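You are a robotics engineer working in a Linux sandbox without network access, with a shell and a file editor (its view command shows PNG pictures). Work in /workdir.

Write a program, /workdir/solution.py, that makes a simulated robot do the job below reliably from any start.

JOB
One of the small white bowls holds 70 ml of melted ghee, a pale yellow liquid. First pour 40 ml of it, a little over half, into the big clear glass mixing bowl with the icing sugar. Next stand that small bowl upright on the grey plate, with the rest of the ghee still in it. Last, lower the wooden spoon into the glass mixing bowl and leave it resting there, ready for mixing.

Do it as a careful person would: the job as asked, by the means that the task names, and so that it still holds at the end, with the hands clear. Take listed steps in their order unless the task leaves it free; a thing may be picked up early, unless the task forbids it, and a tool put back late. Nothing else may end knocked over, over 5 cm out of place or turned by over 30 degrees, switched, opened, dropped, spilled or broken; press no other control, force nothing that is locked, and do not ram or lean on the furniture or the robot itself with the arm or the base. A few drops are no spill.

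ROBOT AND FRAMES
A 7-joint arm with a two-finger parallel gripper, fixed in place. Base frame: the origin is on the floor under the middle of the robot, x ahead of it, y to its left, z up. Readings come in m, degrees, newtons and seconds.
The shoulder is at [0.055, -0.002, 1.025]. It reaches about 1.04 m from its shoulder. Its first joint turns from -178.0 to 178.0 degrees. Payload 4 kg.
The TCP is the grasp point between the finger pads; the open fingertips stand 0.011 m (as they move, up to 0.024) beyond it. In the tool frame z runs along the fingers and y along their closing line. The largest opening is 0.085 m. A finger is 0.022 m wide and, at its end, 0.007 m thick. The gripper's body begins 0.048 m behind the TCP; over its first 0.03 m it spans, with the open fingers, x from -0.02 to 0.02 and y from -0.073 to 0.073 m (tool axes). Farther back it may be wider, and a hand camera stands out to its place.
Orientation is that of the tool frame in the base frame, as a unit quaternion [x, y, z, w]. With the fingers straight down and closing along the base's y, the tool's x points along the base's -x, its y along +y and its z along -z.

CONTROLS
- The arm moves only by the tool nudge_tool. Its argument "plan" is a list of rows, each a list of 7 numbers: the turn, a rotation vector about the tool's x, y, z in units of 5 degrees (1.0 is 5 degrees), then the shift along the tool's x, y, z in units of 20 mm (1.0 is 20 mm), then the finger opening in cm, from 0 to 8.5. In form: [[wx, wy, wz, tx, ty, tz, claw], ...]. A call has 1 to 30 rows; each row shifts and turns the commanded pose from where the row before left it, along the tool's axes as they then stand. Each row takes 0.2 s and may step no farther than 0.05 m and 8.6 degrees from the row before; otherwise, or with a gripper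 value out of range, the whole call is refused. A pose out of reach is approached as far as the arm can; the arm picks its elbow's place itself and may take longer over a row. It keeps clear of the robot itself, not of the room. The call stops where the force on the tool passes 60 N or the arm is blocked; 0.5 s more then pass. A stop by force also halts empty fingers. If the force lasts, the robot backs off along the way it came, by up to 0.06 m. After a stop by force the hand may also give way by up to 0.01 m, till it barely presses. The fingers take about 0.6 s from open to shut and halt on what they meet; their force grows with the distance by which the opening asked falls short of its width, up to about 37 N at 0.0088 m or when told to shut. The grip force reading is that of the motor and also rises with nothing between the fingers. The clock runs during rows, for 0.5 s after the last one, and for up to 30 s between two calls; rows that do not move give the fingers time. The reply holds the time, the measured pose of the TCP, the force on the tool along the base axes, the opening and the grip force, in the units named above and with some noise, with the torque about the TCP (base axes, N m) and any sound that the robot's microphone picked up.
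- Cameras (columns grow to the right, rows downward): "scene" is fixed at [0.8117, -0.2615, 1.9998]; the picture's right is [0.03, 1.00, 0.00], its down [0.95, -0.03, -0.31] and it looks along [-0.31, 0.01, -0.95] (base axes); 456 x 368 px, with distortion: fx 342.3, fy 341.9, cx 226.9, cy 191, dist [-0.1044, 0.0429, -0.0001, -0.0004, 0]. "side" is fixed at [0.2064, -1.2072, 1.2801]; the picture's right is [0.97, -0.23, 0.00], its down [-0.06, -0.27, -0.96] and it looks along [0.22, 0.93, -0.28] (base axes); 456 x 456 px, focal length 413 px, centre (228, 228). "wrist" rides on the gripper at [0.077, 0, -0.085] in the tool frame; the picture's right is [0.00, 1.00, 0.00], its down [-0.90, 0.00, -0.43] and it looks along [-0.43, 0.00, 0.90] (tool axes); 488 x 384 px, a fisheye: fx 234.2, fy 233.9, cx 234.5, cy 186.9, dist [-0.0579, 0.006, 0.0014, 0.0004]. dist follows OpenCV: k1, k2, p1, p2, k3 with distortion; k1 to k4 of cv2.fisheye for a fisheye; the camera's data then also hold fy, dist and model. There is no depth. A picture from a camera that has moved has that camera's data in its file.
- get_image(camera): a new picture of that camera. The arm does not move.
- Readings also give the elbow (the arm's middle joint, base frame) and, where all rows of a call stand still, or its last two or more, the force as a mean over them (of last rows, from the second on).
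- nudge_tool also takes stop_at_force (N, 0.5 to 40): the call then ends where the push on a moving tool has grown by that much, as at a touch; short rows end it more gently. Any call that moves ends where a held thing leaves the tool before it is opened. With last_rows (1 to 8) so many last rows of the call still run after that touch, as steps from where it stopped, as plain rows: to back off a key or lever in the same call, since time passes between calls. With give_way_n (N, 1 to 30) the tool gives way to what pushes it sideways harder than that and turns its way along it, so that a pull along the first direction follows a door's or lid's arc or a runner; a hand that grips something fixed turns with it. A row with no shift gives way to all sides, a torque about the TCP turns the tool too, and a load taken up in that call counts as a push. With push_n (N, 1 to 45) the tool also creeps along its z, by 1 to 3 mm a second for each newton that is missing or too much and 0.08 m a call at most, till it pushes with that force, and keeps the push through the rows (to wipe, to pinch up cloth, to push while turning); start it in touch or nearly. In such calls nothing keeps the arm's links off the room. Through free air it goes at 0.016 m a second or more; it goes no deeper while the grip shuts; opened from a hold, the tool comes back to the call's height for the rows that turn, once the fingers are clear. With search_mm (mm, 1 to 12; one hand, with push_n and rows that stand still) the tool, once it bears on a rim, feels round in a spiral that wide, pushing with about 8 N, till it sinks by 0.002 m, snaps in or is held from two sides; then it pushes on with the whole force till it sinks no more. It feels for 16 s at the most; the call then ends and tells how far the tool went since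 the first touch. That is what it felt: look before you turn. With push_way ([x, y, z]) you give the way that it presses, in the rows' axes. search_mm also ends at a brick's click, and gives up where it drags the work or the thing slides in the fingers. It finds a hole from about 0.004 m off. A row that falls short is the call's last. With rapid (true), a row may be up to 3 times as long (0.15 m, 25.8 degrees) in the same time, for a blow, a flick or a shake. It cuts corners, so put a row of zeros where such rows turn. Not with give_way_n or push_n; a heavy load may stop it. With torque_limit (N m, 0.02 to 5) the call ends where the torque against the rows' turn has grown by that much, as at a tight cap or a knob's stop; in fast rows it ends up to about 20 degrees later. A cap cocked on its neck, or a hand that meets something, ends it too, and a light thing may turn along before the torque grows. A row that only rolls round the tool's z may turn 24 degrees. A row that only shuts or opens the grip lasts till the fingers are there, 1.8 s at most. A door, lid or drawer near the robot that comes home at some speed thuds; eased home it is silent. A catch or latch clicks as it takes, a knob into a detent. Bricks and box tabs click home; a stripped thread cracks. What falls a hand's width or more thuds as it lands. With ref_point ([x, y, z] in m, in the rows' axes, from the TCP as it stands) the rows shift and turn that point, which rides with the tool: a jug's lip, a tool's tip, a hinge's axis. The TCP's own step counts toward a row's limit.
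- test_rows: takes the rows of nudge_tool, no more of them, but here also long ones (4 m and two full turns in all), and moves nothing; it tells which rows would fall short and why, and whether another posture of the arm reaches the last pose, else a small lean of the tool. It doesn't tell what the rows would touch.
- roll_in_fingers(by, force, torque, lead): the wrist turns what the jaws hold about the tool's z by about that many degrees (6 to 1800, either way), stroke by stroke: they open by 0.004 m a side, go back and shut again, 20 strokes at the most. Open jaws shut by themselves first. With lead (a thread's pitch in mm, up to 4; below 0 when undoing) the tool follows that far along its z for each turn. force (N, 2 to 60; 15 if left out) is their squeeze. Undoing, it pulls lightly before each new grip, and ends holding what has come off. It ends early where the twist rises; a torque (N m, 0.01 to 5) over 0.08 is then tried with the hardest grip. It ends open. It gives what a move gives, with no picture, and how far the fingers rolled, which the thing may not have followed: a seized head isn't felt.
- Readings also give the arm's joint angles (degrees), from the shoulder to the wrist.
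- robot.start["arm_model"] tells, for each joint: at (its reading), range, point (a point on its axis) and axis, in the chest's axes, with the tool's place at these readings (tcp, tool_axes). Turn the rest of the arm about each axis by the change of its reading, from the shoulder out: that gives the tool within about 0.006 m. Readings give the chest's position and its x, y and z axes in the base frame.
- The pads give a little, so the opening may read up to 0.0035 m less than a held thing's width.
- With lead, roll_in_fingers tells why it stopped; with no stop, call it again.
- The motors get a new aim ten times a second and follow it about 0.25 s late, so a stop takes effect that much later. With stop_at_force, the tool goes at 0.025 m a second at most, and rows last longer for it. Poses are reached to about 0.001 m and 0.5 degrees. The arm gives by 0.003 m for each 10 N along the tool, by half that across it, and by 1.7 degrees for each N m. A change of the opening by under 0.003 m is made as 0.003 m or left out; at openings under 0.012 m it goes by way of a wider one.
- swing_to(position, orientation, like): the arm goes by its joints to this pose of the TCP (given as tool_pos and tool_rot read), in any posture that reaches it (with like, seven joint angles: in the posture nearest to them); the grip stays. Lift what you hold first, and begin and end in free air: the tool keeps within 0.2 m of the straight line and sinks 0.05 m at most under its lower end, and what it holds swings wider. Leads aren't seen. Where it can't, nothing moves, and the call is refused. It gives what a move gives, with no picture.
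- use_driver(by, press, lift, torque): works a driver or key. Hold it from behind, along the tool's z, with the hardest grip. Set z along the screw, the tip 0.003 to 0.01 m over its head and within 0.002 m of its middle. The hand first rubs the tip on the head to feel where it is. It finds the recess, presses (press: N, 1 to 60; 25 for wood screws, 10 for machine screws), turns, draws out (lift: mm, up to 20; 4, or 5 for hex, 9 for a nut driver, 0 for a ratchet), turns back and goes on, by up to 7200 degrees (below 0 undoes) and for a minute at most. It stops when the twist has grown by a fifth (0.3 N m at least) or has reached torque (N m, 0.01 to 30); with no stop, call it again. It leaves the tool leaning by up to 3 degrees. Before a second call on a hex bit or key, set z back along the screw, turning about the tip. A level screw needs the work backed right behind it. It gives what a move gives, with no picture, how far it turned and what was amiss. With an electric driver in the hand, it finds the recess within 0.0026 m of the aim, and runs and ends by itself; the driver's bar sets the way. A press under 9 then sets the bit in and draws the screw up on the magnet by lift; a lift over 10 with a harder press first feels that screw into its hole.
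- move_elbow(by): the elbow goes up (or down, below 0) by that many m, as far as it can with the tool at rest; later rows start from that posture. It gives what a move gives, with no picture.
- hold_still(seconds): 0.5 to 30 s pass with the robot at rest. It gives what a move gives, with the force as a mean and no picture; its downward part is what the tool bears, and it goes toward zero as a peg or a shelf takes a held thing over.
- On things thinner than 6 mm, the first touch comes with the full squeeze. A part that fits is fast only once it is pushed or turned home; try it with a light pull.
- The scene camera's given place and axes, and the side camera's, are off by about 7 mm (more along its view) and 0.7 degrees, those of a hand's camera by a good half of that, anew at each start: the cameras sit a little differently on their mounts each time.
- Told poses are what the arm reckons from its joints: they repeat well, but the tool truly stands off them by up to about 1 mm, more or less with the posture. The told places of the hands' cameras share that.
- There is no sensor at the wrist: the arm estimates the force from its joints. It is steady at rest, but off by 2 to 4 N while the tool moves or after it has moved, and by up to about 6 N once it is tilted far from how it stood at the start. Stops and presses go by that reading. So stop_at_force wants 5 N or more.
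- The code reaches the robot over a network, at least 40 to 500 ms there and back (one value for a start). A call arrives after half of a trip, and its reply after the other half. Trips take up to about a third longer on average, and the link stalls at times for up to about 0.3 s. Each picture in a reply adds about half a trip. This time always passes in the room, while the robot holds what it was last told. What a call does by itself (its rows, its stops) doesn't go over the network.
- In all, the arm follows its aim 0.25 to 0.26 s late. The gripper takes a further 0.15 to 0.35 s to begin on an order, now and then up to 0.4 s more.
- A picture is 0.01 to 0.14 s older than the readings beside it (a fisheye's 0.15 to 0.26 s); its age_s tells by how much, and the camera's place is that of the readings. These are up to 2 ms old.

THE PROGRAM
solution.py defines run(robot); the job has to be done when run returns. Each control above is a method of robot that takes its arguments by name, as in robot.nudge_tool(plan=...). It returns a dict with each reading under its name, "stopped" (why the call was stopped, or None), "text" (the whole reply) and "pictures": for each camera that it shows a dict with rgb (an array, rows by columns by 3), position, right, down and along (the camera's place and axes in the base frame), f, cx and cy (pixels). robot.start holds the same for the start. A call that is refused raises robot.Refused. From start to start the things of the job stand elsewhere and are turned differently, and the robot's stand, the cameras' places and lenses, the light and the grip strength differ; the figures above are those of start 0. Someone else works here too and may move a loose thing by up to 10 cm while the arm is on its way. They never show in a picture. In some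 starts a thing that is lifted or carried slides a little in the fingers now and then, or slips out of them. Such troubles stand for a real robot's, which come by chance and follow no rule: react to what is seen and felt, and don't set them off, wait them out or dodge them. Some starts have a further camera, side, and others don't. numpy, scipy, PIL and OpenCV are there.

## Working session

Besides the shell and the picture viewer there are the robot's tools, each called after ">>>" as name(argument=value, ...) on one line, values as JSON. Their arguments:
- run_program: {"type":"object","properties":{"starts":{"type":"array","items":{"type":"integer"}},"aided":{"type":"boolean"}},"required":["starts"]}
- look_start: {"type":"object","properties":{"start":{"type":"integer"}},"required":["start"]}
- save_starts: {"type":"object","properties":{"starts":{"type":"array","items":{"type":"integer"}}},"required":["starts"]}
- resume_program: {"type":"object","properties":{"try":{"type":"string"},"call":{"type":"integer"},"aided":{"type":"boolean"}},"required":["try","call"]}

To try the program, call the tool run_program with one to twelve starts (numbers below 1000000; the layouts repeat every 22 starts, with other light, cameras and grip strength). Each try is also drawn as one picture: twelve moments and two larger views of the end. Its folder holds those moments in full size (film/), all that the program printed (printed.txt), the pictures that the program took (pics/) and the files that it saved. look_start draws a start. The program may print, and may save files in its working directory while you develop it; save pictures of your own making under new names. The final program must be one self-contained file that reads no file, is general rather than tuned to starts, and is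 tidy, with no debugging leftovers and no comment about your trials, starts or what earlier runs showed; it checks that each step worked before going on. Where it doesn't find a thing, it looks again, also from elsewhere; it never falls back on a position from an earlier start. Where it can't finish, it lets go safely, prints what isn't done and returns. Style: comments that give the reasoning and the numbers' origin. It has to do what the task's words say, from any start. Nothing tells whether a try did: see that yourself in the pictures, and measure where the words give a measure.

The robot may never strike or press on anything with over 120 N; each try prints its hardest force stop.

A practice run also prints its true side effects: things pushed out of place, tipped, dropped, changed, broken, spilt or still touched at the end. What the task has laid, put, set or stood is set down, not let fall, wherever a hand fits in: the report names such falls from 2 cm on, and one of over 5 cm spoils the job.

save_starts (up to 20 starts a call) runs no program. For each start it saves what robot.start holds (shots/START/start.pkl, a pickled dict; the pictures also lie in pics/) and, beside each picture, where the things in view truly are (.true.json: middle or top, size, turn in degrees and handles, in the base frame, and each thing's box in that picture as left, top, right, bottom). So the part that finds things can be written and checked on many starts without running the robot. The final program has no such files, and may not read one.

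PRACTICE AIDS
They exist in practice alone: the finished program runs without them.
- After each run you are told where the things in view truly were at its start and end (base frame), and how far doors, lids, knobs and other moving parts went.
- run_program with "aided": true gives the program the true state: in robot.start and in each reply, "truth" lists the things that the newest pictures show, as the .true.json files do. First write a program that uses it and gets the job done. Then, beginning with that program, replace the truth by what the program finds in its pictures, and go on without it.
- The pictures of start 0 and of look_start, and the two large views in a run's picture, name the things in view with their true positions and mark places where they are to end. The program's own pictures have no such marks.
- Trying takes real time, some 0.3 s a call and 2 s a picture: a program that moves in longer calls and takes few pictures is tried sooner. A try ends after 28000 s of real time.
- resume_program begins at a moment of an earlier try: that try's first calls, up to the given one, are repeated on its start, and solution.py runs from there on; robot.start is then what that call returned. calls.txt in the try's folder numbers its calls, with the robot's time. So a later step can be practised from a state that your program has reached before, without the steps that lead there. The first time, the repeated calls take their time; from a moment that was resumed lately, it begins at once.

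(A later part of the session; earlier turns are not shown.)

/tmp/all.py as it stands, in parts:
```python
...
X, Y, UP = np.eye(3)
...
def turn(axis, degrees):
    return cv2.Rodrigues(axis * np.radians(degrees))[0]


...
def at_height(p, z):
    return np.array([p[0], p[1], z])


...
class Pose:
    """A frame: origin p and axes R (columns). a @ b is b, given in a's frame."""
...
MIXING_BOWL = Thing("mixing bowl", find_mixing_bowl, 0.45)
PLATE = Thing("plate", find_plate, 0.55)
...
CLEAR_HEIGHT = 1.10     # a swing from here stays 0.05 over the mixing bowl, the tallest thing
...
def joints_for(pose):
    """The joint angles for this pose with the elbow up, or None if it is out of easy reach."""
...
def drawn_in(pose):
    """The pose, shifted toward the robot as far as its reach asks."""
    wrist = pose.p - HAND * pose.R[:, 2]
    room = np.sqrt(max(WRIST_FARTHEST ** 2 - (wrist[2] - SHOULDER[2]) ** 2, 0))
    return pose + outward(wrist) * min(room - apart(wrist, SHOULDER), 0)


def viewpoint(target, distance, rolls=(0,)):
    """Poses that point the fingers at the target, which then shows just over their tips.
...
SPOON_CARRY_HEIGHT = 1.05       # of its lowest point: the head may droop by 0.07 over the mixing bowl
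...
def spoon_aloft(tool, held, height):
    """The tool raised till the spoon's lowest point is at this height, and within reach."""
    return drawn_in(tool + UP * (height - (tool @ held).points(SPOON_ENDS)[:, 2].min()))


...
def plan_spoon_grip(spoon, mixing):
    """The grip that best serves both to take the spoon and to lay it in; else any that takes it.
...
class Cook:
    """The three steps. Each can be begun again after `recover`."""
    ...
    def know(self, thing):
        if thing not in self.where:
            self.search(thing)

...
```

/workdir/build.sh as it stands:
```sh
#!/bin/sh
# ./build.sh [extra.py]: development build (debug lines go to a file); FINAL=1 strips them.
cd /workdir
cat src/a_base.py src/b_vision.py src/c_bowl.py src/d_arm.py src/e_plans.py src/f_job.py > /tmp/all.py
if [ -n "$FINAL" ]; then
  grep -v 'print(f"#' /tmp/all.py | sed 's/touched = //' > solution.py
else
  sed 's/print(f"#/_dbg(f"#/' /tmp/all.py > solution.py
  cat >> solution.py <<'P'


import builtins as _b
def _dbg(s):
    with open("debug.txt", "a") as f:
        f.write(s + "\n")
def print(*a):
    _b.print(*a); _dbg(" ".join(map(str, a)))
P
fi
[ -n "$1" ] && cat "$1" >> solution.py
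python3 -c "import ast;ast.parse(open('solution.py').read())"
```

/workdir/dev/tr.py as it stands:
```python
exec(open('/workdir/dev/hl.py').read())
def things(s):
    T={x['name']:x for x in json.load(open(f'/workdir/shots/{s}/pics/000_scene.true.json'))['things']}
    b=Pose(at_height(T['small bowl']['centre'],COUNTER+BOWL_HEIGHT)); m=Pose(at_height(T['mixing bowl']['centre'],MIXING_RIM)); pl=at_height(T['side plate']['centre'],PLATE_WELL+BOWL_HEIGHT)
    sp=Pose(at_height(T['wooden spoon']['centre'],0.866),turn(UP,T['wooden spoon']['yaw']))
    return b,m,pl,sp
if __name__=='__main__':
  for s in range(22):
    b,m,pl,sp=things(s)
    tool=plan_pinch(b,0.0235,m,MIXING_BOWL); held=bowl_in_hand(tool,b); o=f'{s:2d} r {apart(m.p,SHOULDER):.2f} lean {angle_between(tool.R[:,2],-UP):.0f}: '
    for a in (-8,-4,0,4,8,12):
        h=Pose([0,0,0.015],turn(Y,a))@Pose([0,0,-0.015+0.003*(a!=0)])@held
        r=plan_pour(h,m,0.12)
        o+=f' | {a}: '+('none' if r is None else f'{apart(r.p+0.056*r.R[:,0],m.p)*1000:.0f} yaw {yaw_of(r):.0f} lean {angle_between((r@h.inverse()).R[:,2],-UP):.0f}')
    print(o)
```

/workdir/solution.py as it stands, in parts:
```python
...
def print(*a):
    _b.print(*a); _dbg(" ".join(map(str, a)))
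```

>>> run_program(starts=[110,111,112,113,114,115,116,117,118,119,120,121])

```text
start 110: the program ran to its end; ended at 145 s after 89 calls; force stops 0; side effects: none; picture: runs/023_start110/film.png
truly, at the start (base frame, m): small bowl middle [0.826, -0.154, 0.888], turned 180.0 degrees; mixing bowl middle [0.587, -0.394, 0.919], turned -175.0 degrees; side plate middle [0.295, -0.051, 0.87], turned -19.0 degrees; wooden spoon middle [0.257, -0.504, 0.868], turned -76.0 degrees; pinch bowl middle [0.613, -0.161, 0.881], turned -90.0 degrees; dish of chopped pistachios middle [0.55, 0.05, 0.875], turned -90.0 degrees
truly, at the end (base frame, m): small bowl middle [0.294, -0.047, 0.894], turned 132.0 degrees; mixing bowl middle [0.587, -0.394, 0.919], turned -175.0 degrees; side plate middle [0.295, -0.051, 0.87], turned -19.0 degrees; wooden spoon middle [0.593, -0.346, 0.942], turned -97.0 degrees; pinch bowl middle [0.613, -0.161, 0.881], turned -90.0 degrees; fluted ramekin middle [0.687, -0.13, 0.879], turned -90.0 degrees; place mat middle [0.71, -0.366, 0.861], its own corners [[0.47, -0.2, 0.862], [0.47, -0.533, 0.862], [0.95, -0.533, 0.862], [0.95, -0.2, 0.862]], 100% lying open
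truly, parts that move: kitchen scale tare button slides from 0 (shut) to 2 (open) mm: -0 at the start, -0 to -0 on the way, -0 at the end; utensil drawer slides from 0 (shut) to 340 (open) mm: 0 at the start, 0 to 0 on the way, 0 at the end; linen drawer slides from 0 (shut) to 340 (open) mm: 0 at the start, 0 to 0 on the way, 0 at the end
Poured about 40 ml of ghee; 30 ml are left.
The small bowl stands on the plate.
The spoon rests in the mixing bowl.

start 111: the program ran to its end; ended at 184 s after 90 calls; force stops 0; side effects: none; picture: runs/023_start111/film.png
truly, at the start (base frame, m): small bowl middle [0.798, -0.245, 0.888], turned 67.0 degrees; mixing bowl middle [0.746, -0.475, 0.919], turned 88.0 degrees; side plate middle [0.312, -0.204, 0.87], turned 106.0 degrees; wooden spoon middle [0.411, -0.516, 0.869], turned 163.0 degrees
truly, at the end (base frame, m): small bowl middle [0.315, -0.209, 0.894], turned -10.0 degrees; mixing bowl middle [0.746, -0.476, 0.919], turned 88.0 degrees; side plate middle [0.312, -0.204, 0.87], turned 106.0 degrees; wooden spoon middle [0.776, -0.43, 0.941], turned -125.0 degrees; pinch bowl middle [0.613, -0.261, 0.881], turned -90.0 degrees; fluted ramekin middle [0.687, -0.23, 0.879], turned -90.0 degrees; place mat middle [0.71, -0.466, 0.861], its own corners [[0.47, -0.3, 0.862], [0.47, -0.632, 0.862], [0.95, -0.633, 0.862], [0.95, -0.3, 0.862]], 100% lying open
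truly, parts that move: kitchen scale tare button slides from 0 (shut) to 2 (open) mm: -0 at the start, -0 to -0 on the way, -0 at the end; utensil drawer slides from 0 (shut) to 340 (open) mm: 0 at the start, 0 to 0 on the way, 0 at the end; linen drawer slides from 0 (shut) to 340 (open) mm: 0 at the start, 0 to 0 on the way, 0 at the end
Poured about 41 ml of ghee; 29 ml are left.
The small bowl stands on the plate.
The spoon rests in the mixing bowl.

start 112: the program ran to its end; ended at 268 s after 142 calls; force stops 0; side effects: none; picture: runs/023_start112/film.png
truly, at the start (base frame, m): small bowl middle [0.803, -0.169, 0.888], turned 108.0 degrees; mixing bowl middle [0.663, -0.5, 0.919], turned -12.0 degrees; side plate middle [0.326, -0.144, 0.87], turned 89.0 degrees; wooden spoon middle [0.306, -0.521, 0.868], turned -138.0 degrees; dish of chopped pistachios middle [0.55, -0.05, 0.875], turned -90.0 degrees; pinch bowl middle [0.613, -0.261, 0.881], turned -90.0 degrees
truly, at the end (base frame, m): small bowl middle [0.327, -0.144, 0.894], turned 47.0 degrees; mixing bowl middle [0.663, -0.5, 0.919], turned -12.0 degrees; side plate middle [0.326, -0.144, 0.87], turned 89.0 degrees; wooden spoon middle [0.629, -0.471, 0.945], turned -40.0 degrees; pinch bowl middle [0.613, -0.261, 0.881], turned -90.0 degrees; place mat middle [0.71, -0.466, 0.861], its own corners [[0.47, -0.299, 0.862], [0.47, -0.632, 0.862], [0.95, -0.633, 0.862], [0.95, -0.3, 0.862]], 100% lying open; fluted ramekin middle [0.687, -0.23, 0.879], turned -90.0 degrees
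truly, parts that move: kitchen scale tare button slides from 0 (shut) to 2 (open) mm: -0 at the start, -0 to -0 on the way, -0 at the end
Poured about 40 ml of ghee; 30 ml are left.
Could not yet stand the small bowl on the plate: the bowl has slid too far for the way to the plate.
The small bowl stands on the plate.
Could not yet lay the spoon into the mixing bowl: stopped in row 6: the held thing left the tool; the commanded pose is now the measured one.
The spoon rests in the mixing bowl.

start 113: the program ran to its end; ended at 176 s after 88 calls; force stops 0; side effects: none; picture: runs/023_start113/film.png
truly, at the start (base frame, m): small bowl middle [0.78, 0.3, 0.888], turned -128.0 degrees; mixing bowl middle [0.682, 0.049, 0.919], turned 105.0 degrees; side plate middle [0.248, 0.262, 0.87], turned 90.0 degrees; wooden spoon middle [0.271, 0.014, 0.868], turned -15.0 degrees
truly, at the end (base frame, m): small bowl middle [0.247, 0.265, 0.894], turned -135.0 degrees; mixing bowl middle [0.682, 0.049, 0.919], turned 105.0 degrees; side plate middle [0.248, 0.262, 0.87], turned 90.0 degrees; wooden spoon middle [0.665, 0.098, 0.942], turned -70.0 degrees; place mat middle [0.66, 0.084, 0.861], its own corners [[0.42, 0.251, 0.862], [0.42, -0.082, 0.862], [0.9, -0.083, 0.862], [0.9, 0.25, 0.862]], 100% lying open; spatula middle [0.53, -0.185, 0.864], turned -8.0 degrees; pinch bowl middle [0.563, 0.289, 0.881], turned -90.0 degrees
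truly, parts that move: kitchen scale tare button slides from 0 (shut) to 2 (open) mm: -0 at the start, -0 to -0 on the way, -0 at the end
Poured about 39 ml of ghee; 31 ml are left.
The small bowl stands on the plate.
The spoon rests in the mixing bowl.

start 114: the program ran to its end; ended at 168 s after 98 calls; force stops 0; side effects: none; picture: runs/023_start114/film.png
truly, at the start (base frame, m): small bowl middle [0.839, 0.231, 0.888], turned -159.0 degrees; mixing bowl middle [0.854, -0.005, 0.919], turned -81.0 degrees; side plate middle [0.292, 0.463, 0.87], turned 93.0 degrees; wooden spoon middle [0.319, 0.077, 0.868], turned -24.0 degrees; spatula middle [0.58, -0.235, 0.864], turned -8.0 degrees
truly, at the end (base frame, m): small bowl middle [0.291, 0.462, 0.894], turned -112.0 degrees; mixing bowl middle [0.854, -0.005, 0.919], turned -81.0 degrees; side plate middle [0.292, 0.463, 0.87], turned 93.0 degrees; wooden spoon middle [0.841, 0.042, 0.945], turned -92.0 degrees; place mat middle [0.71, 0.034, 0.861], its own corners [[0.47, 0.2, 0.862], [0.47, -0.132, 0.862], [0.95, -0.133, 0.862], [0.95, 0.2, 0.862]], 100% lying open; pinch bowl middle [0.613, 0.239, 0.881], turned -90.0 degrees; spatula middle [0.58, -0.235, 0.864], turned -8.0 degrees; fluted ramekin middle [0.687, 0.27, 0.879], turned -90.0 degrees
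truly, parts that move: kitchen scale tare button slides from 0 (shut) to 2 (open) mm: -0 at the start, -0 to -0 on the way, -0 at the end; dial turns from 0 (shut) to 355 (open) degrees: 0 at the start, 0 to 0 on the way, 0 at the end
Poured about 41 ml of ghee; 30 ml are left.
The small bowl stands on the plate.
The spoon rests in the mixing bowl.

start 115: the program ran to its end; ended at 207 s after 120 calls; force stops 0; side effects: none; picture: runs/023_start115/film.png
truly, at the start (base frame, m): small bowl middle [0.81, 0.21, 0.888], turned 173.0 degrees; mixing bowl middle [0.854, -0.129, 0.919], turned -97.0 degrees; side plate middle [0.309, 0.208, 0.87], turned -154.0 degrees; wooden spoon middle [0.249, -0.354, 0.868], turned 76.0 degrees
truly, at the end (base frame, m): small bowl middle [0.308, 0.21, 0.894], turned 154.0 degrees; mixing bowl middle [0.854, -0.129, 0.919], turned -97.0 degrees; side plate middle [0.309, 0.208, 0.87], turned -154.0 degrees; wooden spoon middle [0.83, -0.083, 0.944], turned -70.0 degrees; place mat middle [0.71, -0.066, 0.861], its own corners [[0.47, 0.101, 0.862], [0.47, -0.232, 0.862], [0.95, -0.233, 0.862], [0.95, 0.1, 0.862]], 100% lying open; pinch bowl middle [0.613, 0.139, 0.881], turned -90.0 degrees; fluted ramekin middle [0.687, 0.17, 0.879], turned -90.0 degrees; spatula middle [0.58, -0.335, 0.864], turned -8.0 degrees
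truly, parts that move: kitchen scale tare button slides from 0 (shut) to 2 (open) mm: -0 at the start, -0 to -0 on the way, -0 at the end; dial turns from 0 (shut) to 355 (open) degrees: 0 at the start, 0 to 0 on the way, 0 at the end
Poured about 41 ml of ghee; 30 ml are left.
Could not yet stand the small bowl on the plate: the bowl has slid too far for the way to the plate.
The small bowl stands on the plate.
The spoon rests in the mixing bowl.

start 116: the program ran to its end; ended at 187 s after 87 calls; force stops 0; side effects: none; picture: runs/023_start116/film.png
truly, at the start (base frame, m): small bowl middle [0.83, -0.223, 0.888], turned -93.0 degrees; mixing bowl middle [0.65, -0.45, 0.919], turned -90.0 degrees; side plate middle [0.354, -0.139, 0.87], turned 71.0 degrees; wooden spoon middle [0.263, -0.673, 0.868], turned 71.0 degrees
truly, at the end (base frame, m): small bowl middle [0.357, -0.138, 0.894], turned -147.0 degrees; mixing bowl middle [0.65, -0.45, 0.919], turned -90.0 degrees; side plate middle [0.354, -0.139, 0.87], turned 71.0 degrees; wooden spoon middle [0.663, -0.404, 0.945], turned -114.0 degrees; pinch bowl middle [0.613, -0.261, 0.881], turned -90.0 degrees; fluted ramekin middle [0.687, -0.23, 0.879], turned -90.0 degrees; place mat middle [0.71, -0.466, 0.861], its own corners [[0.47, -0.299, 0.862], [0.47, -0.632, 0.862], [0.95, -0.633, 0.862], [0.95, -0.3, 0.862]], 100% lying open
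truly, parts that move: kitchen scale tare button slides from 0 (shut) to 2 (open) mm: -0 at the start, -0 to -0 on the way, -0 at the end
Poured about 41 ml of ghee; 29 ml are left.
The small bowl stands on the plate.
The spoon rests in the mixing bowl.

start 117: the program ran to its end; ended at 162 s after 89 calls; force stops 0; side effects: none; picture: runs/023_start117/film.png
truly, at the start (base frame, m): small bowl middle [0.731, 0.395, 0.888], turned -90.0 degrees; mixing bowl middle [0.795, 0.167, 0.919], turned 169.0 degrees; side plate middle [0.24, 0.497, 0.87], turned -53.0 degrees; wooden spoon middle [0.34, 0.009, 0.868], turned -80.0 degrees; spatula middle [0.53, -0.085, 0.864], turned -8.0 degrees; teaspoon middle [0.54, -0.145, 0.867], turned -5.0 degrees; nankhatai round middle [0.5, -0.405, 0.873], turned 10.0 degrees
truly, at the end (base frame, m): small bowl middle [0.242, 0.495, 0.894], turned -58.0 degrees; mixing bowl middle [0.795, 0.167, 0.919], turned 169.0 degrees; side plate middle [0.24, 0.497, 0.87], turned -53.0 degrees; wooden spoon middle [0.742, 0.152, 0.942], turned 12.0 degrees; place mat middle [0.66, 0.184, 0.861], its own corners [[0.42, 0.351, 0.862], [0.42, 0.018, 0.862], [0.9, 0.017, 0.862], [0.9, 0.35, 0.862]], 100% lying open; spatula middle [0.53, -0.085, 0.864], turned -8.0 degrees; pinch bowl middle [0.563, 0.389, 0.881], turned -90.0 degrees
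truly, parts that move: kitchen scale tare button slides from 0 (shut) to 2 (open) mm: -0 at the start, -0 to -0 on the way, -0 at the end; dial turns from 0 (shut) to 355 (open) degrees: 0 at the start, 0 to 0 on the way, 0 at the end
Poured about 40 ml of ghee; 31 ml are left.
The small bowl stands on the plate.
The spoon rests in the mixing bowl.

start 118: the program ran to its end; ended at 174 s after 95 calls; force stops 0; side effects: none; picture: runs/023_start118/film.png
truly, at the start (base frame, m): small bowl middle [0.23, 0.892, 0.888], turned 15.0 degrees; mixing bowl middle [0.45, 0.7, 0.919], turned 0.0 degrees; side plate middle [0.16, 0.339, 0.87], turned 118.0 degrees; wooden spoon middle [0.646, 0.29, 0.868], turned -171.0 degrees; dish of chopped pistachios middle [0.05, 0.6, 0.875], turned 0.0 degrees
truly, at the end (base frame, m): small bowl middle [0.154, 0.342, 0.894], turned 72.0 degrees; mixing bowl middle [0.45, 0.7, 0.919], turned 0.0 degrees; side plate middle [0.16, 0.339, 0.87], turned 118.0 degrees; wooden spoon middle [0.403, 0.706, 0.945], turned -17.0 degrees; pinch bowl middle [0.261, 0.663, 0.881], turned 0.0 degrees; fluted ramekin middle [0.23, 0.737, 0.879], turned 0.0 degrees; place mat middle [0.466, 0.76, 0.861], its own corners [[0.299, 0.52, 0.862], [0.632, 0.52, 0.862], [0.632, 1.0, 0.862], [0.299, 1.0, 0.862]], 100% lying open
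truly, parts that move: kitchen scale tare button slides from 0 (shut) to 2 (open) mm: -0 at the start, -0 to -0 on the way, -0 at the end
Could not yet pour 40 ml of ghee into the mixing bowl: the arm fell short of a pose.
Could not yet pour 40 ml of ghee into the mixing bowl: the arm fell short of a pose.
Poured about 39 ml of ghee; 31 ml are left.
The small bowl stands on the plate.
The spoon rests in the mixing bowl.

start 119: the program ran to its end; ended at 249 s after 143 calls; force stops 0; side effects: none; picture: runs/023_start119/film.png
truly, at the start (base frame, m): small bowl middle [0.799, -0.165, 0.888], turned -78.0 degrees; mixing bowl middle [0.757, -0.452, 0.919], turned 95.0 degrees; side plate middle [0.299, -0.159, 0.87], turned -148.0 degrees; wooden spoon middle [0.406, -0.538, 0.868], turned 89.0 degrees; pinch bowl middle [0.613, -0.211, 0.881], turned -90.0 degrees; dish of chopped pistachios middle [0.55, 0.0, 0.875], turned -90.0 degrees; fluted ramekin middle [0.687, -0.18, 0.879], turned -90.0 degrees
truly, at the end (base frame, m): small bowl middle [0.299, -0.161, 0.894], turned -138.0 degrees; mixing bowl middle [0.757, -0.452, 0.919], turned 95.0 degrees; side plate middle [0.299, -0.159, 0.87], turned -148.0 degrees; wooden spoon middle [0.786, -0.406, 0.941], turned -123.0 degrees; pinch bowl middle [0.613, -0.211, 0.881], turned -90.0 degrees; place mat middle [0.71, -0.416, 0.861], its own corners [[0.47, -0.249, 0.862], [0.47, -0.582, 0.862], [0.95, -0.582, 0.862], [0.95, -0.249, 0.862]], 100% lying open; fluted ramekin middle [0.687, -0.18, 0.879], turned -90.0 degrees
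truly, parts that move: kitchen scale tare button slides from 0 (shut) to 2 (open) mm: -0 at the start, -0 to -0 on the way, -0 at the end; dial turns from 0 (shut) to 355 (open) degrees: 0 at the start, 0 to 0 on the way, 0 at the end
Could not yet pour 40 ml of ghee into the mixing bowl: the bowl is sliding out of the fingers.
Poured about 41 ml of ghee; 29 ml are left.
The small bowl stands on the plate.
The spoon rests in the mixing bowl.

start 120: the program ran to its end; ended at 151 s after 86 calls; force stops 0; side effects: none; picture: runs/023_start120/film.png
truly, at the start (base frame, m): small bowl middle [0.851, 0.238, 0.888], turned -85.0 degrees; mixing bowl middle [0.765, -0.105, 0.919], turned 72.0 degrees; side plate middle [0.278, 0.174, 0.87], turned -75.0 degrees; wooden spoon middle [0.304, -0.098, 0.868], turned -179.0 degrees; dish of chopped pistachios middle [0.55, 0.35, 0.875], turned -90.0 degrees; pinch bowl middle [0.613, 0.139, 0.881], turned -90.0 degrees; pestle middle [0.53, 0.55, 0.879], turned -82.0 degrees; ramekin of semolina middle [0.67, 0.36, 0.883], turned -90.0 degrees
truly, at the end (base frame, m): small bowl middle [0.279, 0.177, 0.894], turned -108.0 degrees; mixing bowl middle [0.765, -0.105, 0.919], turned 73.0 degrees; side plate middle [0.278, 0.174, 0.87], turned -75.0 degrees; wooden spoon middle [0.748, -0.055, 0.942], turned -68.0 degrees; place mat middle [0.71, -0.066, 0.861], its own corners [[0.47, 0.101, 0.862], [0.47, -0.232, 0.862], [0.95, -0.232, 0.862], [0.95, 0.101, 0.862]], 100% lying open; pinch bowl middle [0.613, 0.139, 0.881], turned -90.0 degrees; fluted ramekin middle [0.687, 0.17, 0.879], turned -90.0 degrees; spatula middle [0.58, -0.335, 0.864], turned -8.0 degrees
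truly, parts that move: kitchen scale tare button slides from 0 (shut) to 2 (open) mm: -0 at the start, -0 to -0 on the way, -0 at the end
Poured about 39 ml of ghee; 31 ml are left.
The small bowl stands on the plate.
The spoon rests in the mixing bowl.

start 121: the program ran to its end; ended at 278 s after 188 calls; force stops 0; side effects: none; picture: runs/023_start121/film.png
truly, at the start (base frame, m): small bowl middle [0.832, -0.128, 0.888], turned -177.0 degrees; mixing bowl middle [0.588, -0.431, 0.919], turned -92.0 degrees; side plate middle [0.351, -0.057, 0.87], turned 1.0 degrees; wooden spoon middle [0.318, -0.347, 0.868], turned 114.0 degrees
truly, at the end (base frame, m): small bowl middle [0.354, -0.059, 0.894], turned 139.0 degrees; mixing bowl middle [0.588, -0.431, 0.919], turned -92.0 degrees; side plate middle [0.351, -0.057, 0.87], turned 1.0 degrees; wooden spoon middle [0.318, -0.347, 0.868], turned 114.0 degrees; utensil drawer middle [0.413, -0.14, 0.742], slid to 0.0 (shut 0.0, open 0.34); pinch bowl middle [0.613, -0.211, 0.881], turned -90.0 degrees
truly, parts that move: kitchen scale tare button slides from 0 (shut) to 2 (open) mm: -0 at the start, -0 to -0 on the way, -0 at the end; utensil drawer slides from 0 (shut) to 340 (open) mm: 0 at the start, 0 to 0 on the way, 0 at the end
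Poured about 40 ml of ghee; 30 ml are left.
The small bowl stands on the plate.
Could not yet lay the spoon into the mixing bowl: a pose is out of reach.
Could not yet lay the spoon into the mixing bowl: a pose is out of reach.
Could not yet lay the spoon into the mixing bowl: a pose is out of reach.
Could not yet lay the spoon into the mixing bowl: a pose is out of reach.
Could not yet lay the spoon into the mixing bowl: a pose is out of reach.
Could not yet lay the spoon into the mixing bowl: a pose is out of reach.
Could not yet lay the spoon into the mixing bowl: a pose is out of reach.
Could not yet lay the spoon into the mixing bowl: a pose is out of reach.
Could not yet lay the spoon into the mixing bowl: a pose is out of reach.
Could not yet lay the spoon into the mixing bowl: a pose is out of reach.
Could not yet lay the spoon into the mixing bowl: a pose is out of reach.
Could not yet lay the spoon into the mixing bowl: a pose is out of reach.
Could not yet lay the spoon into the mixing bowl: a pose is out of reach.
Could not yet lay the spoon into the mixing bowl: a pose is out of reach.
Not done: lay the spoon into the mixing bowl.
```

```bash
cd /workdir; grep -n -A12 "stands on" runs/023_start121/debug.txt; head -14 runs/023_start118/debug.txt; head -24 runs/023_start118/calls.txt | tr '\n' ';'; echo; sed -n 60,100p runs/023_start121/calls.txt | tr '\n' ';'
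cd dev; cat > t121.py <<'EOF'
from tr import *
b,m,pl,sp=things(11)
rng=np.random.default_rng(0)
for i in range(12):
    q=Pose(sp.p+[*rng.normal(size=2)*0.003,0],turn(UP,rng.normal())@sp.R)
    g=plan_spoon_grip(q,m); tool=q@g.tool
    goal=tool+UP*0.05
    above = drawn_in(Pose(at_height(goal.p, max(goal.p[2], CLEAR_HEIGHT)), goal.R))
    print(g.tool.p*1000,joints_for(tool),joints_for(above),joints_for(spoon_aloft(tool,g.held,SPOON_CARRY_HEIGHT)))
EOF
python3 t121.py
```

```text
33:The small bowl stands on the plate.
34-#spot mixing bowl 0.81 [ 590. -428.]
35-#spoon in 0.02
36-#spot wooden spoon 0.63 [ 317. -345.]
37-#spot wooden spoon 0.78 [ 318. -350.]
38-Could not yet lay the spoon into the mixing bowl: a pose is out of reach.
39-#spot mixing bowl 0.81 [ 590. -432.]
40-#spoon in 0.02
41-#spot wooden spoon 0.78 [ 318. -351.]
42-Could not yet lay the spoon into the mixing bowl: a pose is out of reach.
43-#spot mixing bowl 0.81 [ 590. -428.]
44-#spoon in 0.02
45-#spot wooden spoon 0.78 [ 318. -351.]
#spot mixing bowl 0.85 [458. 704.]
#spot plate 0.77 [166. 336.]
Could not yet pour 40 ml of ghee into the mixing bowl: the arm fell short of a pose.
Could not yet pour 40 ml of ghee into the mixing bowl: the arm fell short of a pose.
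#spot plate 0.84 [158. 344.]
#spot mixing bowl 0.77 [458. 712.]
#spot bowl of ghee 0.91 [232. 885.]
#spot bowl of ghee 0.98 [229. 891.]
#examine shift [0.37922144 3.70190307 4.429462  ] ml [np.float64(69.11148905904338), np.float64(71.9079096498611)]
#standing 0.98 ml 66.3 [ 1.6  2.4 -4.4]
#standing 0.96 ml 66.5 [ 1.1  1.3 -3.2]
#bowl overlap 22.5 tilt 2.2 ml 71.8 score 0.99 w 0.0068 [-5.6 43.2 11.6]
#bowl overlap 23.6 tilt 1.1 ml 69.1 score 1.00 w 0.0068 [-5.6 43.2 10.2]
#bowl overlap 22.6 tilt 1.0 ml 72.7 score 1.00 w 0.0068 [-5.9 43.2 11.3]
1 4.0 s swing_to;2 5.6 s hold_still;3 6.4 s nudge_tool;4 7.2 s nudge_tool;5 8.6 s swing_to;6 10.2 s hold_still;7 11.0 s nudge_tool;8 11.8 s nudge_tool;9 16.8 s swing_to;10 16.9 s get_image;11 19.7 s swing_to;12 19.8 s get_image;13 22.4 s swing_to;14 22.5 s get_image;15 25.6 s nudge_tool;16 25.7 s get_image;17 29.5 s nudge_tool;18 29.6 s get_image;19 32.4 s nudge_tool;20 32.5 s get_image;21 35.0 s nudge_tool;22 35.1 s get_image;23 36.5 s nudge_tool;24 37.5 s nudge_tool;
60 101.9 s nudge_tool;61 105.2 s swing_to;62 105.4 s get_image;63 109.5 s nudge_tool;64 109.7 s get_image;65 111.6 s nudge_tool;66 113.3 s hold_still;67 114.2 s nudge_tool;68 116.0 s nudge_tool;69 118.2 s swing_to;70 118.4 s get_image;71 122.0 s nudge_tool;72 122.2 s get_image;73 124.3 s nudge_tool;74 126.0 s hold_still;75 126.9 s nudge_tool;76 128.6 s nudge_tool;77 130.9 s swing_to;78 131.1 s get_image;79 134.7 s nudge_tool;80 134.8 s get_image;81 136.8 s nudge_tool;82 138.5 s hold_still;83 139.4 s nudge_tool;84 140.9 s nudge_tool;85 143.2 s swing_to;86 143.4 s get_image;87 146.9 s nudge_tool;88 147.1 s get_image;89 149.1 s nudge_tool;90 150.8 s hold_still;91 151.7 s nudge_tool;92 153.4 s nudge_tool;93 155.7 s swing_to;94 155.9 s get_image;95 159.7 s nudge_tool;96 159.8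 s get_image;97 162.0 s nudge_tool;98 163.7 s hold_still;99 164.6 s nudge_tool;100 166.3 s nudge_tool;[-10.9   0.   18.5] [-51.1  21.5   0.  116.3   7.8  27.8 159.3] [-51.1   7.4   0.   90.5   4.   67.6 164.7] [-51.1   8.2   0.   95.4   4.1  61.9 164.3]
[-30.9   0.   18.5] [-51.9  23.6   0.  112.6   7.2  29.3 160.5] None [-51.9  10.9   0.   92.1   4.   62.5 164.9]
[-32.2   0.   18. ] [-52.   25.7   0.  107.5   4.2  37.2 162.2] [-52.   13.6   0.   81.8   2.6  75.  164.8] [-52.   14.2   0.   86.8   2.7  69.3 164.6]
[-10.9  -0.   18.5] [-51.6  21.4   0.  116.5   7.9  27.7 159.2] [-51.6   7.2   0.   90.7   4.   67.5 164.6] [-51.6   8.    0.   95.6   4.2  61.9 164.2]
[-12.2   0.   18. ] [-52.8  23.3   0.  111.8   4.3  35.3 162.2] None [-52.8  11.1   0.   90.9   2.7  68.4 164.8]
[-30.9   0.   18.5] [-52.1  23.5   0.  112.9   7.5  29.3 159.8] [-52.1  10.    0.   87.4   3.9  68.1 164.8] [-52.1  10.7   0.   92.3   4.1  62.4 164.4]
[-12.2   0.   18. ] [-51.6  23.5   0.  111.4   4.3  35.4 162.2] [-51.6  10.7   0.   85.5   2.6  74.2 165. ] [-51.6  11.3   0.   90.5   2.7  68.4 164.7]
[-30.9  -0.   18.5] [-51.5  23.9   0.  112.2   7.4  29.6 159.9] [-51.5  10.5   0.   86.8   3.9  68.2 164.9] [-51.5  11.3   0.   91.6   4.1  62.6 164.4]
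[-32.2   0.   18. ] [-52.4  25.9   0.  107.3   4.1  37.3 162.6] None [-52.4  14.4   0.   86.6   2.6  69.4 164.9]
[-10.9  -0.   18.5] [-51.5  21.4   0.  116.5   7.9  27.8 159.2] [-51.5   7.3   0.   90.7   4.   67.5 164.7] [-51.5   8.1   0.   95.6   4.2  61.9 164.2]
[-30.9  -0.   18.5] [-52.2  23.3   0.  113.1   7.4  29.2 160. ] None [-52.2  10.5   0.   92.5   4.1  62.4 164.6]
[-30.9   0.   18.5] [-51.6  23.5   0.  112.8   7.4  29.3 159.9] [-51.6  10.    0.   87.4   3.9  68.1 164.9] [-51.6  10.8   0.   92.3   4.1  62.5 164.5]
```

View /workdir/runs/023_start118/film.png

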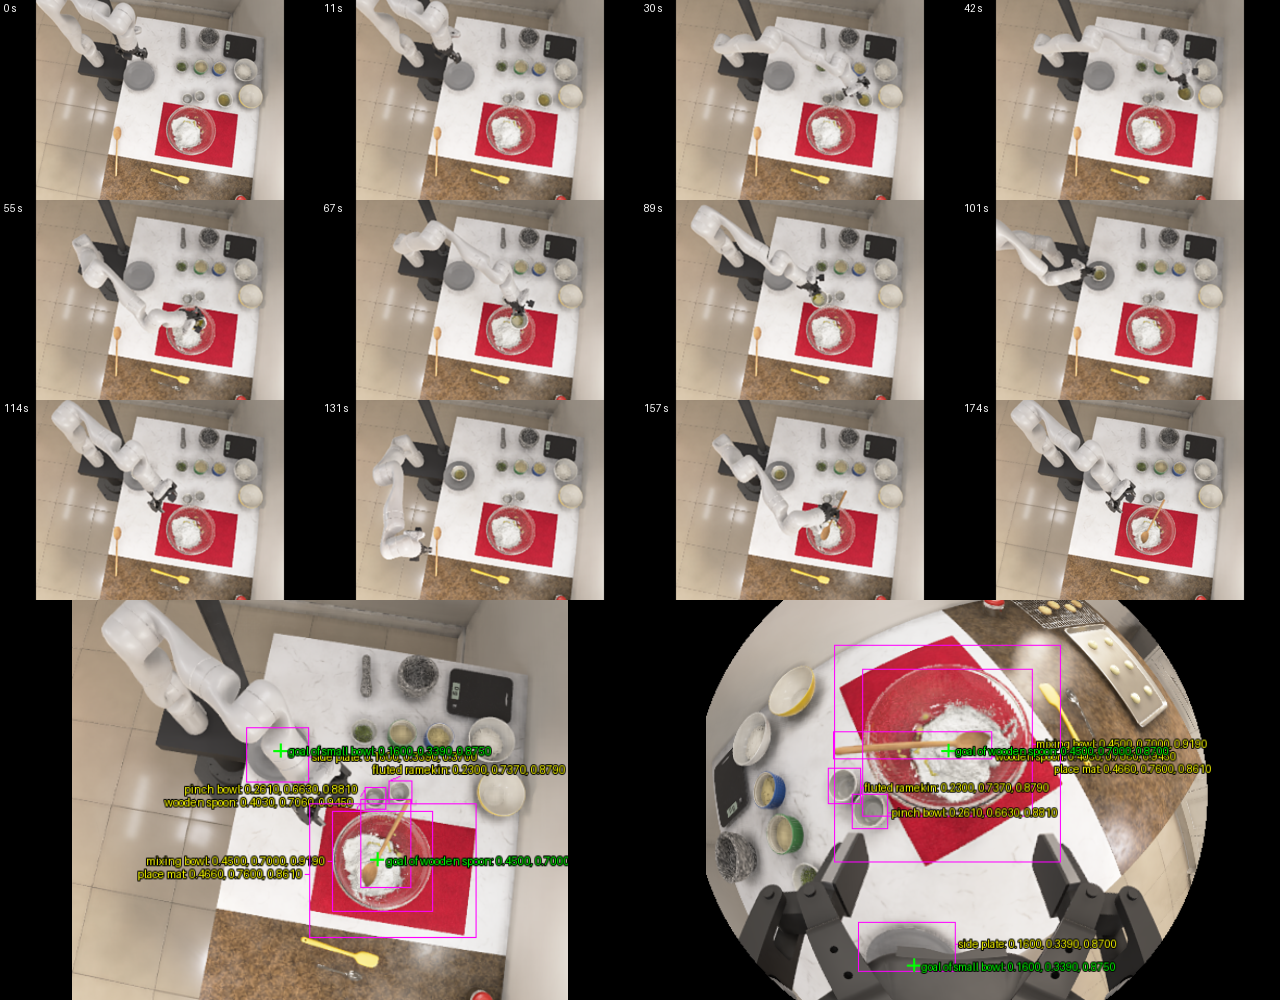

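```bash
cd /workdir; cat > dev/x_sw.py <<'EOF'


def run(robot):
    print(robot.start["text"][:900])
    print([j["range"] for j in robot.start["arm_model"]["joints"]] if "joints" in robot.start["arm_model"] else robot.start["arm_model"])
    cook = Cook(robot)
    cook.know(MIXING_BOWL); cook.know(PLATE)
    goal = viewpoint(cook.where[PLATE].p, 0.3)[0]
    print(goal.p, goal.R, joints_for(goal))
    for i in range(3):
        try:
            r = robot.swing_to(position=goal.p.tolist(), like=joints_for(goal).tolist(), orientation=Rotation.from_matrix(goal.R).as_quat().tolist())
            print(r["text"])
        except robot.Refused as e:
            print("refused", e)
EOF
./build.sh dev/x_sw.py
```

```text
(no output)
```

>>> run_program(starts=[118])

```text
start 118: the program ran to its end; ended at 9 s after 3 calls; force stops 0; side effects: none; picture: runs/024_start118/film.png
truly, at the start (base frame, m): small bowl middle [0.23, 0.892, 0.888], turned 15.0 degrees; mixing bowl middle [0.45, 0.7, 0.919], turned 0.0 degrees; side plate middle [0.16, 0.339, 0.87], turned 118.0 degrees; wooden spoon middle [0.646, 0.29, 0.868], turned -171.0 degrees; dish of chopped pistachios middle [0.05, 0.6, 0.875], turned 0.0 degrees
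truly, at the end (base frame, m): small bowl middle [0.23, 0.892, 0.888], turned 15.0 degrees; mixing bowl middle [0.45, 0.7, 0.919], turned 0.0 degrees; side plate middle [0.16, 0.339, 0.87], turned 118.0 degrees; wooden spoon middle [0.646, 0.29, 0.868], turned -171.0 degrees
time_s: 0.0
tool_pos: [0.1609, 0.34, 1.1854]
tool_rot: [0.0, 1.0, -0.001, -0.001]
ft_force: [0.0, 0.0, 0.0]
moment: [0.0, 0.0, 0.0]
width: 0.0853
grasp_force: 0.0
joint angles: [74.4, 6.1, 1.4, 74.5, -0.2, 99.5, 107.0]
elbow: [0.0773, 0.0421, 1.4431]
chest position: [-0.0, 0.0, 1.0246]
chest axes: [[1.0, 0.0, 0.0], [0.0, 1.0, 0.0], [0.0, 0.0, 1.0]]
{'at': [74.39, 6.1, 1.37, 74.48, -0.2, 99.5, 106.96], 'range': [[-175.0, 175.0], [-126.0, 126.0], [-175.0, 175.0], [2.0, 145.0], [-175.0, 175.0], [-117.0, 117.0], [-175.0, 175.0]], 'point': [[0.06, 0.0, -0.1284], [0.0652, -0.0014, 0.0], [0.0773, 0.0184, 0.2092], [0.0772, 0.0418, 0.4184], [0.1311, 0.2403, 0.4525], [0.1614, 0.3403, 0.4698], [0.161, 0.3402, 0.3023]], 'axis': [[0.0, 0.0, 1.0], [-0.9631, 0.2691, 0.0], [-0.0286, -0.1023, -0.9943], [-0.9565, 0.2919, -0.0025], [-0.2875, -0.9437, -0.1636], [-0.9566, 0.2913, 0.0009], [0.0013, 0.0011, 1.0]], 'slides': [False, False, False, False, False, False, False], 'tcp': [0.1608, 0.34, 0.1603], 'tool_axes': [[-1.0, -0.0005, 0.0013], [-0.0005, 1.0, -0.0011], [-0.0013, -0.0011, -1.0]]}
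[0.14263954 0.26195174 1.16877775] [[ 0.29060813  0.95366842  0.07786822]
 [ 0.92117296 -0.30085968  0.24682755]
 [ 0.25881905  0.         -0.96592583]] [ 72.49075521 -16.19216714   0.          99.13327516   0.
  82.05889197   0.        ]
time_s: 7.8
tool_pos: [0.1427, 0.2622, 1.169]
tool_rot: [0.8, 0.586, 0.105, -0.077]
ft_force: [-0.4, 0.6, -0.8]
moment: [-0.19, 0.09, -0.11]
width: 0.0853
grasp_force: 0.1
joint angles: [69.2, -16.1, -1.8, 99.0, -0.9, 82.2, 1.4]
elbow: [0.0238, -0.1111, 1.4289]
chest position: [-0.0, 0.0, 1.0246]
chest axes: [[1.0, 0.0, 0.0], [0.0, 1.0, 0.0], [0.0, 0.0, 1.0]]
time_s: 8.6
tool_pos: [0.1427, 0.2622, 1.169]
tool_rot: [0.8, 0.586, 0.105, -0.077]
ft_force: [-0.4, 0.6, -0.9]
moment: [-0.18, 0.08, -0.11]
width: 0.0853
grasp_force: 0.0
joint angles: [69.2, -16.1, -1.8, 98.9, -0.9, 82.2, 1.4]
elbow: [0.0238, -0.1111, 1.4289]
chest position: [-0.0, 0.0, 1.0246]
chest axes: [[1.0, 0.0, 0.0], [0.0, 1.0, 0.0], [0.0, 0.0, 1.0]]
time_s: 9.4
tool_pos: [0.1427, 0.2623, 1.169]
tool_rot: [0.8, 0.586, 0.105, -0.077]
ft_force: [-0.4, 0.6, -0.8]
moment: [-0.19, 0.09, -0.11]
width: 0.0853
grasp_force: 0.0
joint angles: [69.2, -16.1, -1.8, 98.9, -0.9, 82.2, 1.4]
elbow: [0.0238, -0.1111, 1.4289]
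chest position: [-0.0, 0.0, 1.0246]
chest axes: [[1.0, 0.0, 0.0], [0.0, 1.0, 0.0], [0.0, 0.0, 1.0]]
```

```bash
cd /workdir; cat > dev/x_sw.py <<'EOF'


def run(robot):
    print(robot.start["text"][:1200], robot.start.get("stopped"))
EOF
./build.sh dev/x_sw.py; head -3 runs/024_start118/calls.txt; ls -la runs/023_start118/
```

```text
1 7.8 s swing_to
2 8.6 s swing_to
3 9.4 s swing_to
total 1412
drwxr-xr-x   4 agent agent    4096 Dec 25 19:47 .
drwxr-xr-x 113 agent agent    4096 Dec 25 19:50 ..
-rw-r--r--   1 agent agent    1970 Jan  1  1970 calls.txt
-rw-r--r--   1 agent agent    2266 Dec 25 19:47 debug.txt
drwxr-xr-x   2 agent agent    4096 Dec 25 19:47 film
-rw-r--r--   1 agent agent 1345857 Jan  1  1970 film.png
drwxr-xr-x   2 agent agent    4096 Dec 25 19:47 pics
-rw-r--r--   1 agent agent     286 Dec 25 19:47 printed.txt
-rw-r--r--   1 agent agent   67973 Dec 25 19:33 solution.py
```

>>> resume_program(try="023_start118", call=1)

```text
start 118: the program ran to its end; ended at 4 s after 0 calls; force stops 0; side effects: none; picture: runs/025_start118/film.png
truly, at the start (base frame, m): small bowl middle [0.23, 0.892, 0.888], turned 15.0 degrees; mixing bowl middle [0.45, 0.7, 0.919], turned 0.0 degrees; side plate middle [0.16, 0.339, 0.87], turned 118.0 degrees; wooden spoon middle [0.646, 0.29, 0.868], turned -171.0 degrees; dish of chopped pistachios middle [0.05, 0.6, 0.875], turned 0.0 degrees
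truly, at the end (base frame, m): small bowl middle [0.23, 0.892, 0.888], turned 15.0 degrees; mixing bowl middle [0.45, 0.7, 0.919], turned 0.0 degrees; side plate middle [0.16, 0.339, 0.87], turned 118.0 degrees; wooden spoon middle [0.646, 0.29, 0.868], turned -171.0 degrees; dish of chopped pistachios middle [0.05, 0.6, 0.875], turned 0.0 degrees
time_s: 4.0
tool_pos: [0.165, 0.3224, 1.1802]
tool_rot: [0.175, 0.984, 0.009, 0.017]
ft_force: [-1.0, 1.5, 1.3]
moment: [-0.22, 0.01, -0.01]
width: 0.0853
grasp_force: 0.1
joint angles: [74.7, 2.8, 1.4, 79.2, 1.8, 96.8, 86.8]
elbow: [0.0708, 0.0179, 1.4449]
chest position: [-0.0, 0.0, 1.0246]
chest axes: [[1.0, 0.0, 0.0], [0.0, 1.0, 0.0], [0.0, 0.0, 1.0]]
stops so far: 1
stopped: the arm was blocked (arm near the robot's body); the commanded pose is now the measured one the arm was blocked (arm near the robot's body); the commanded pose is now the measured one
```

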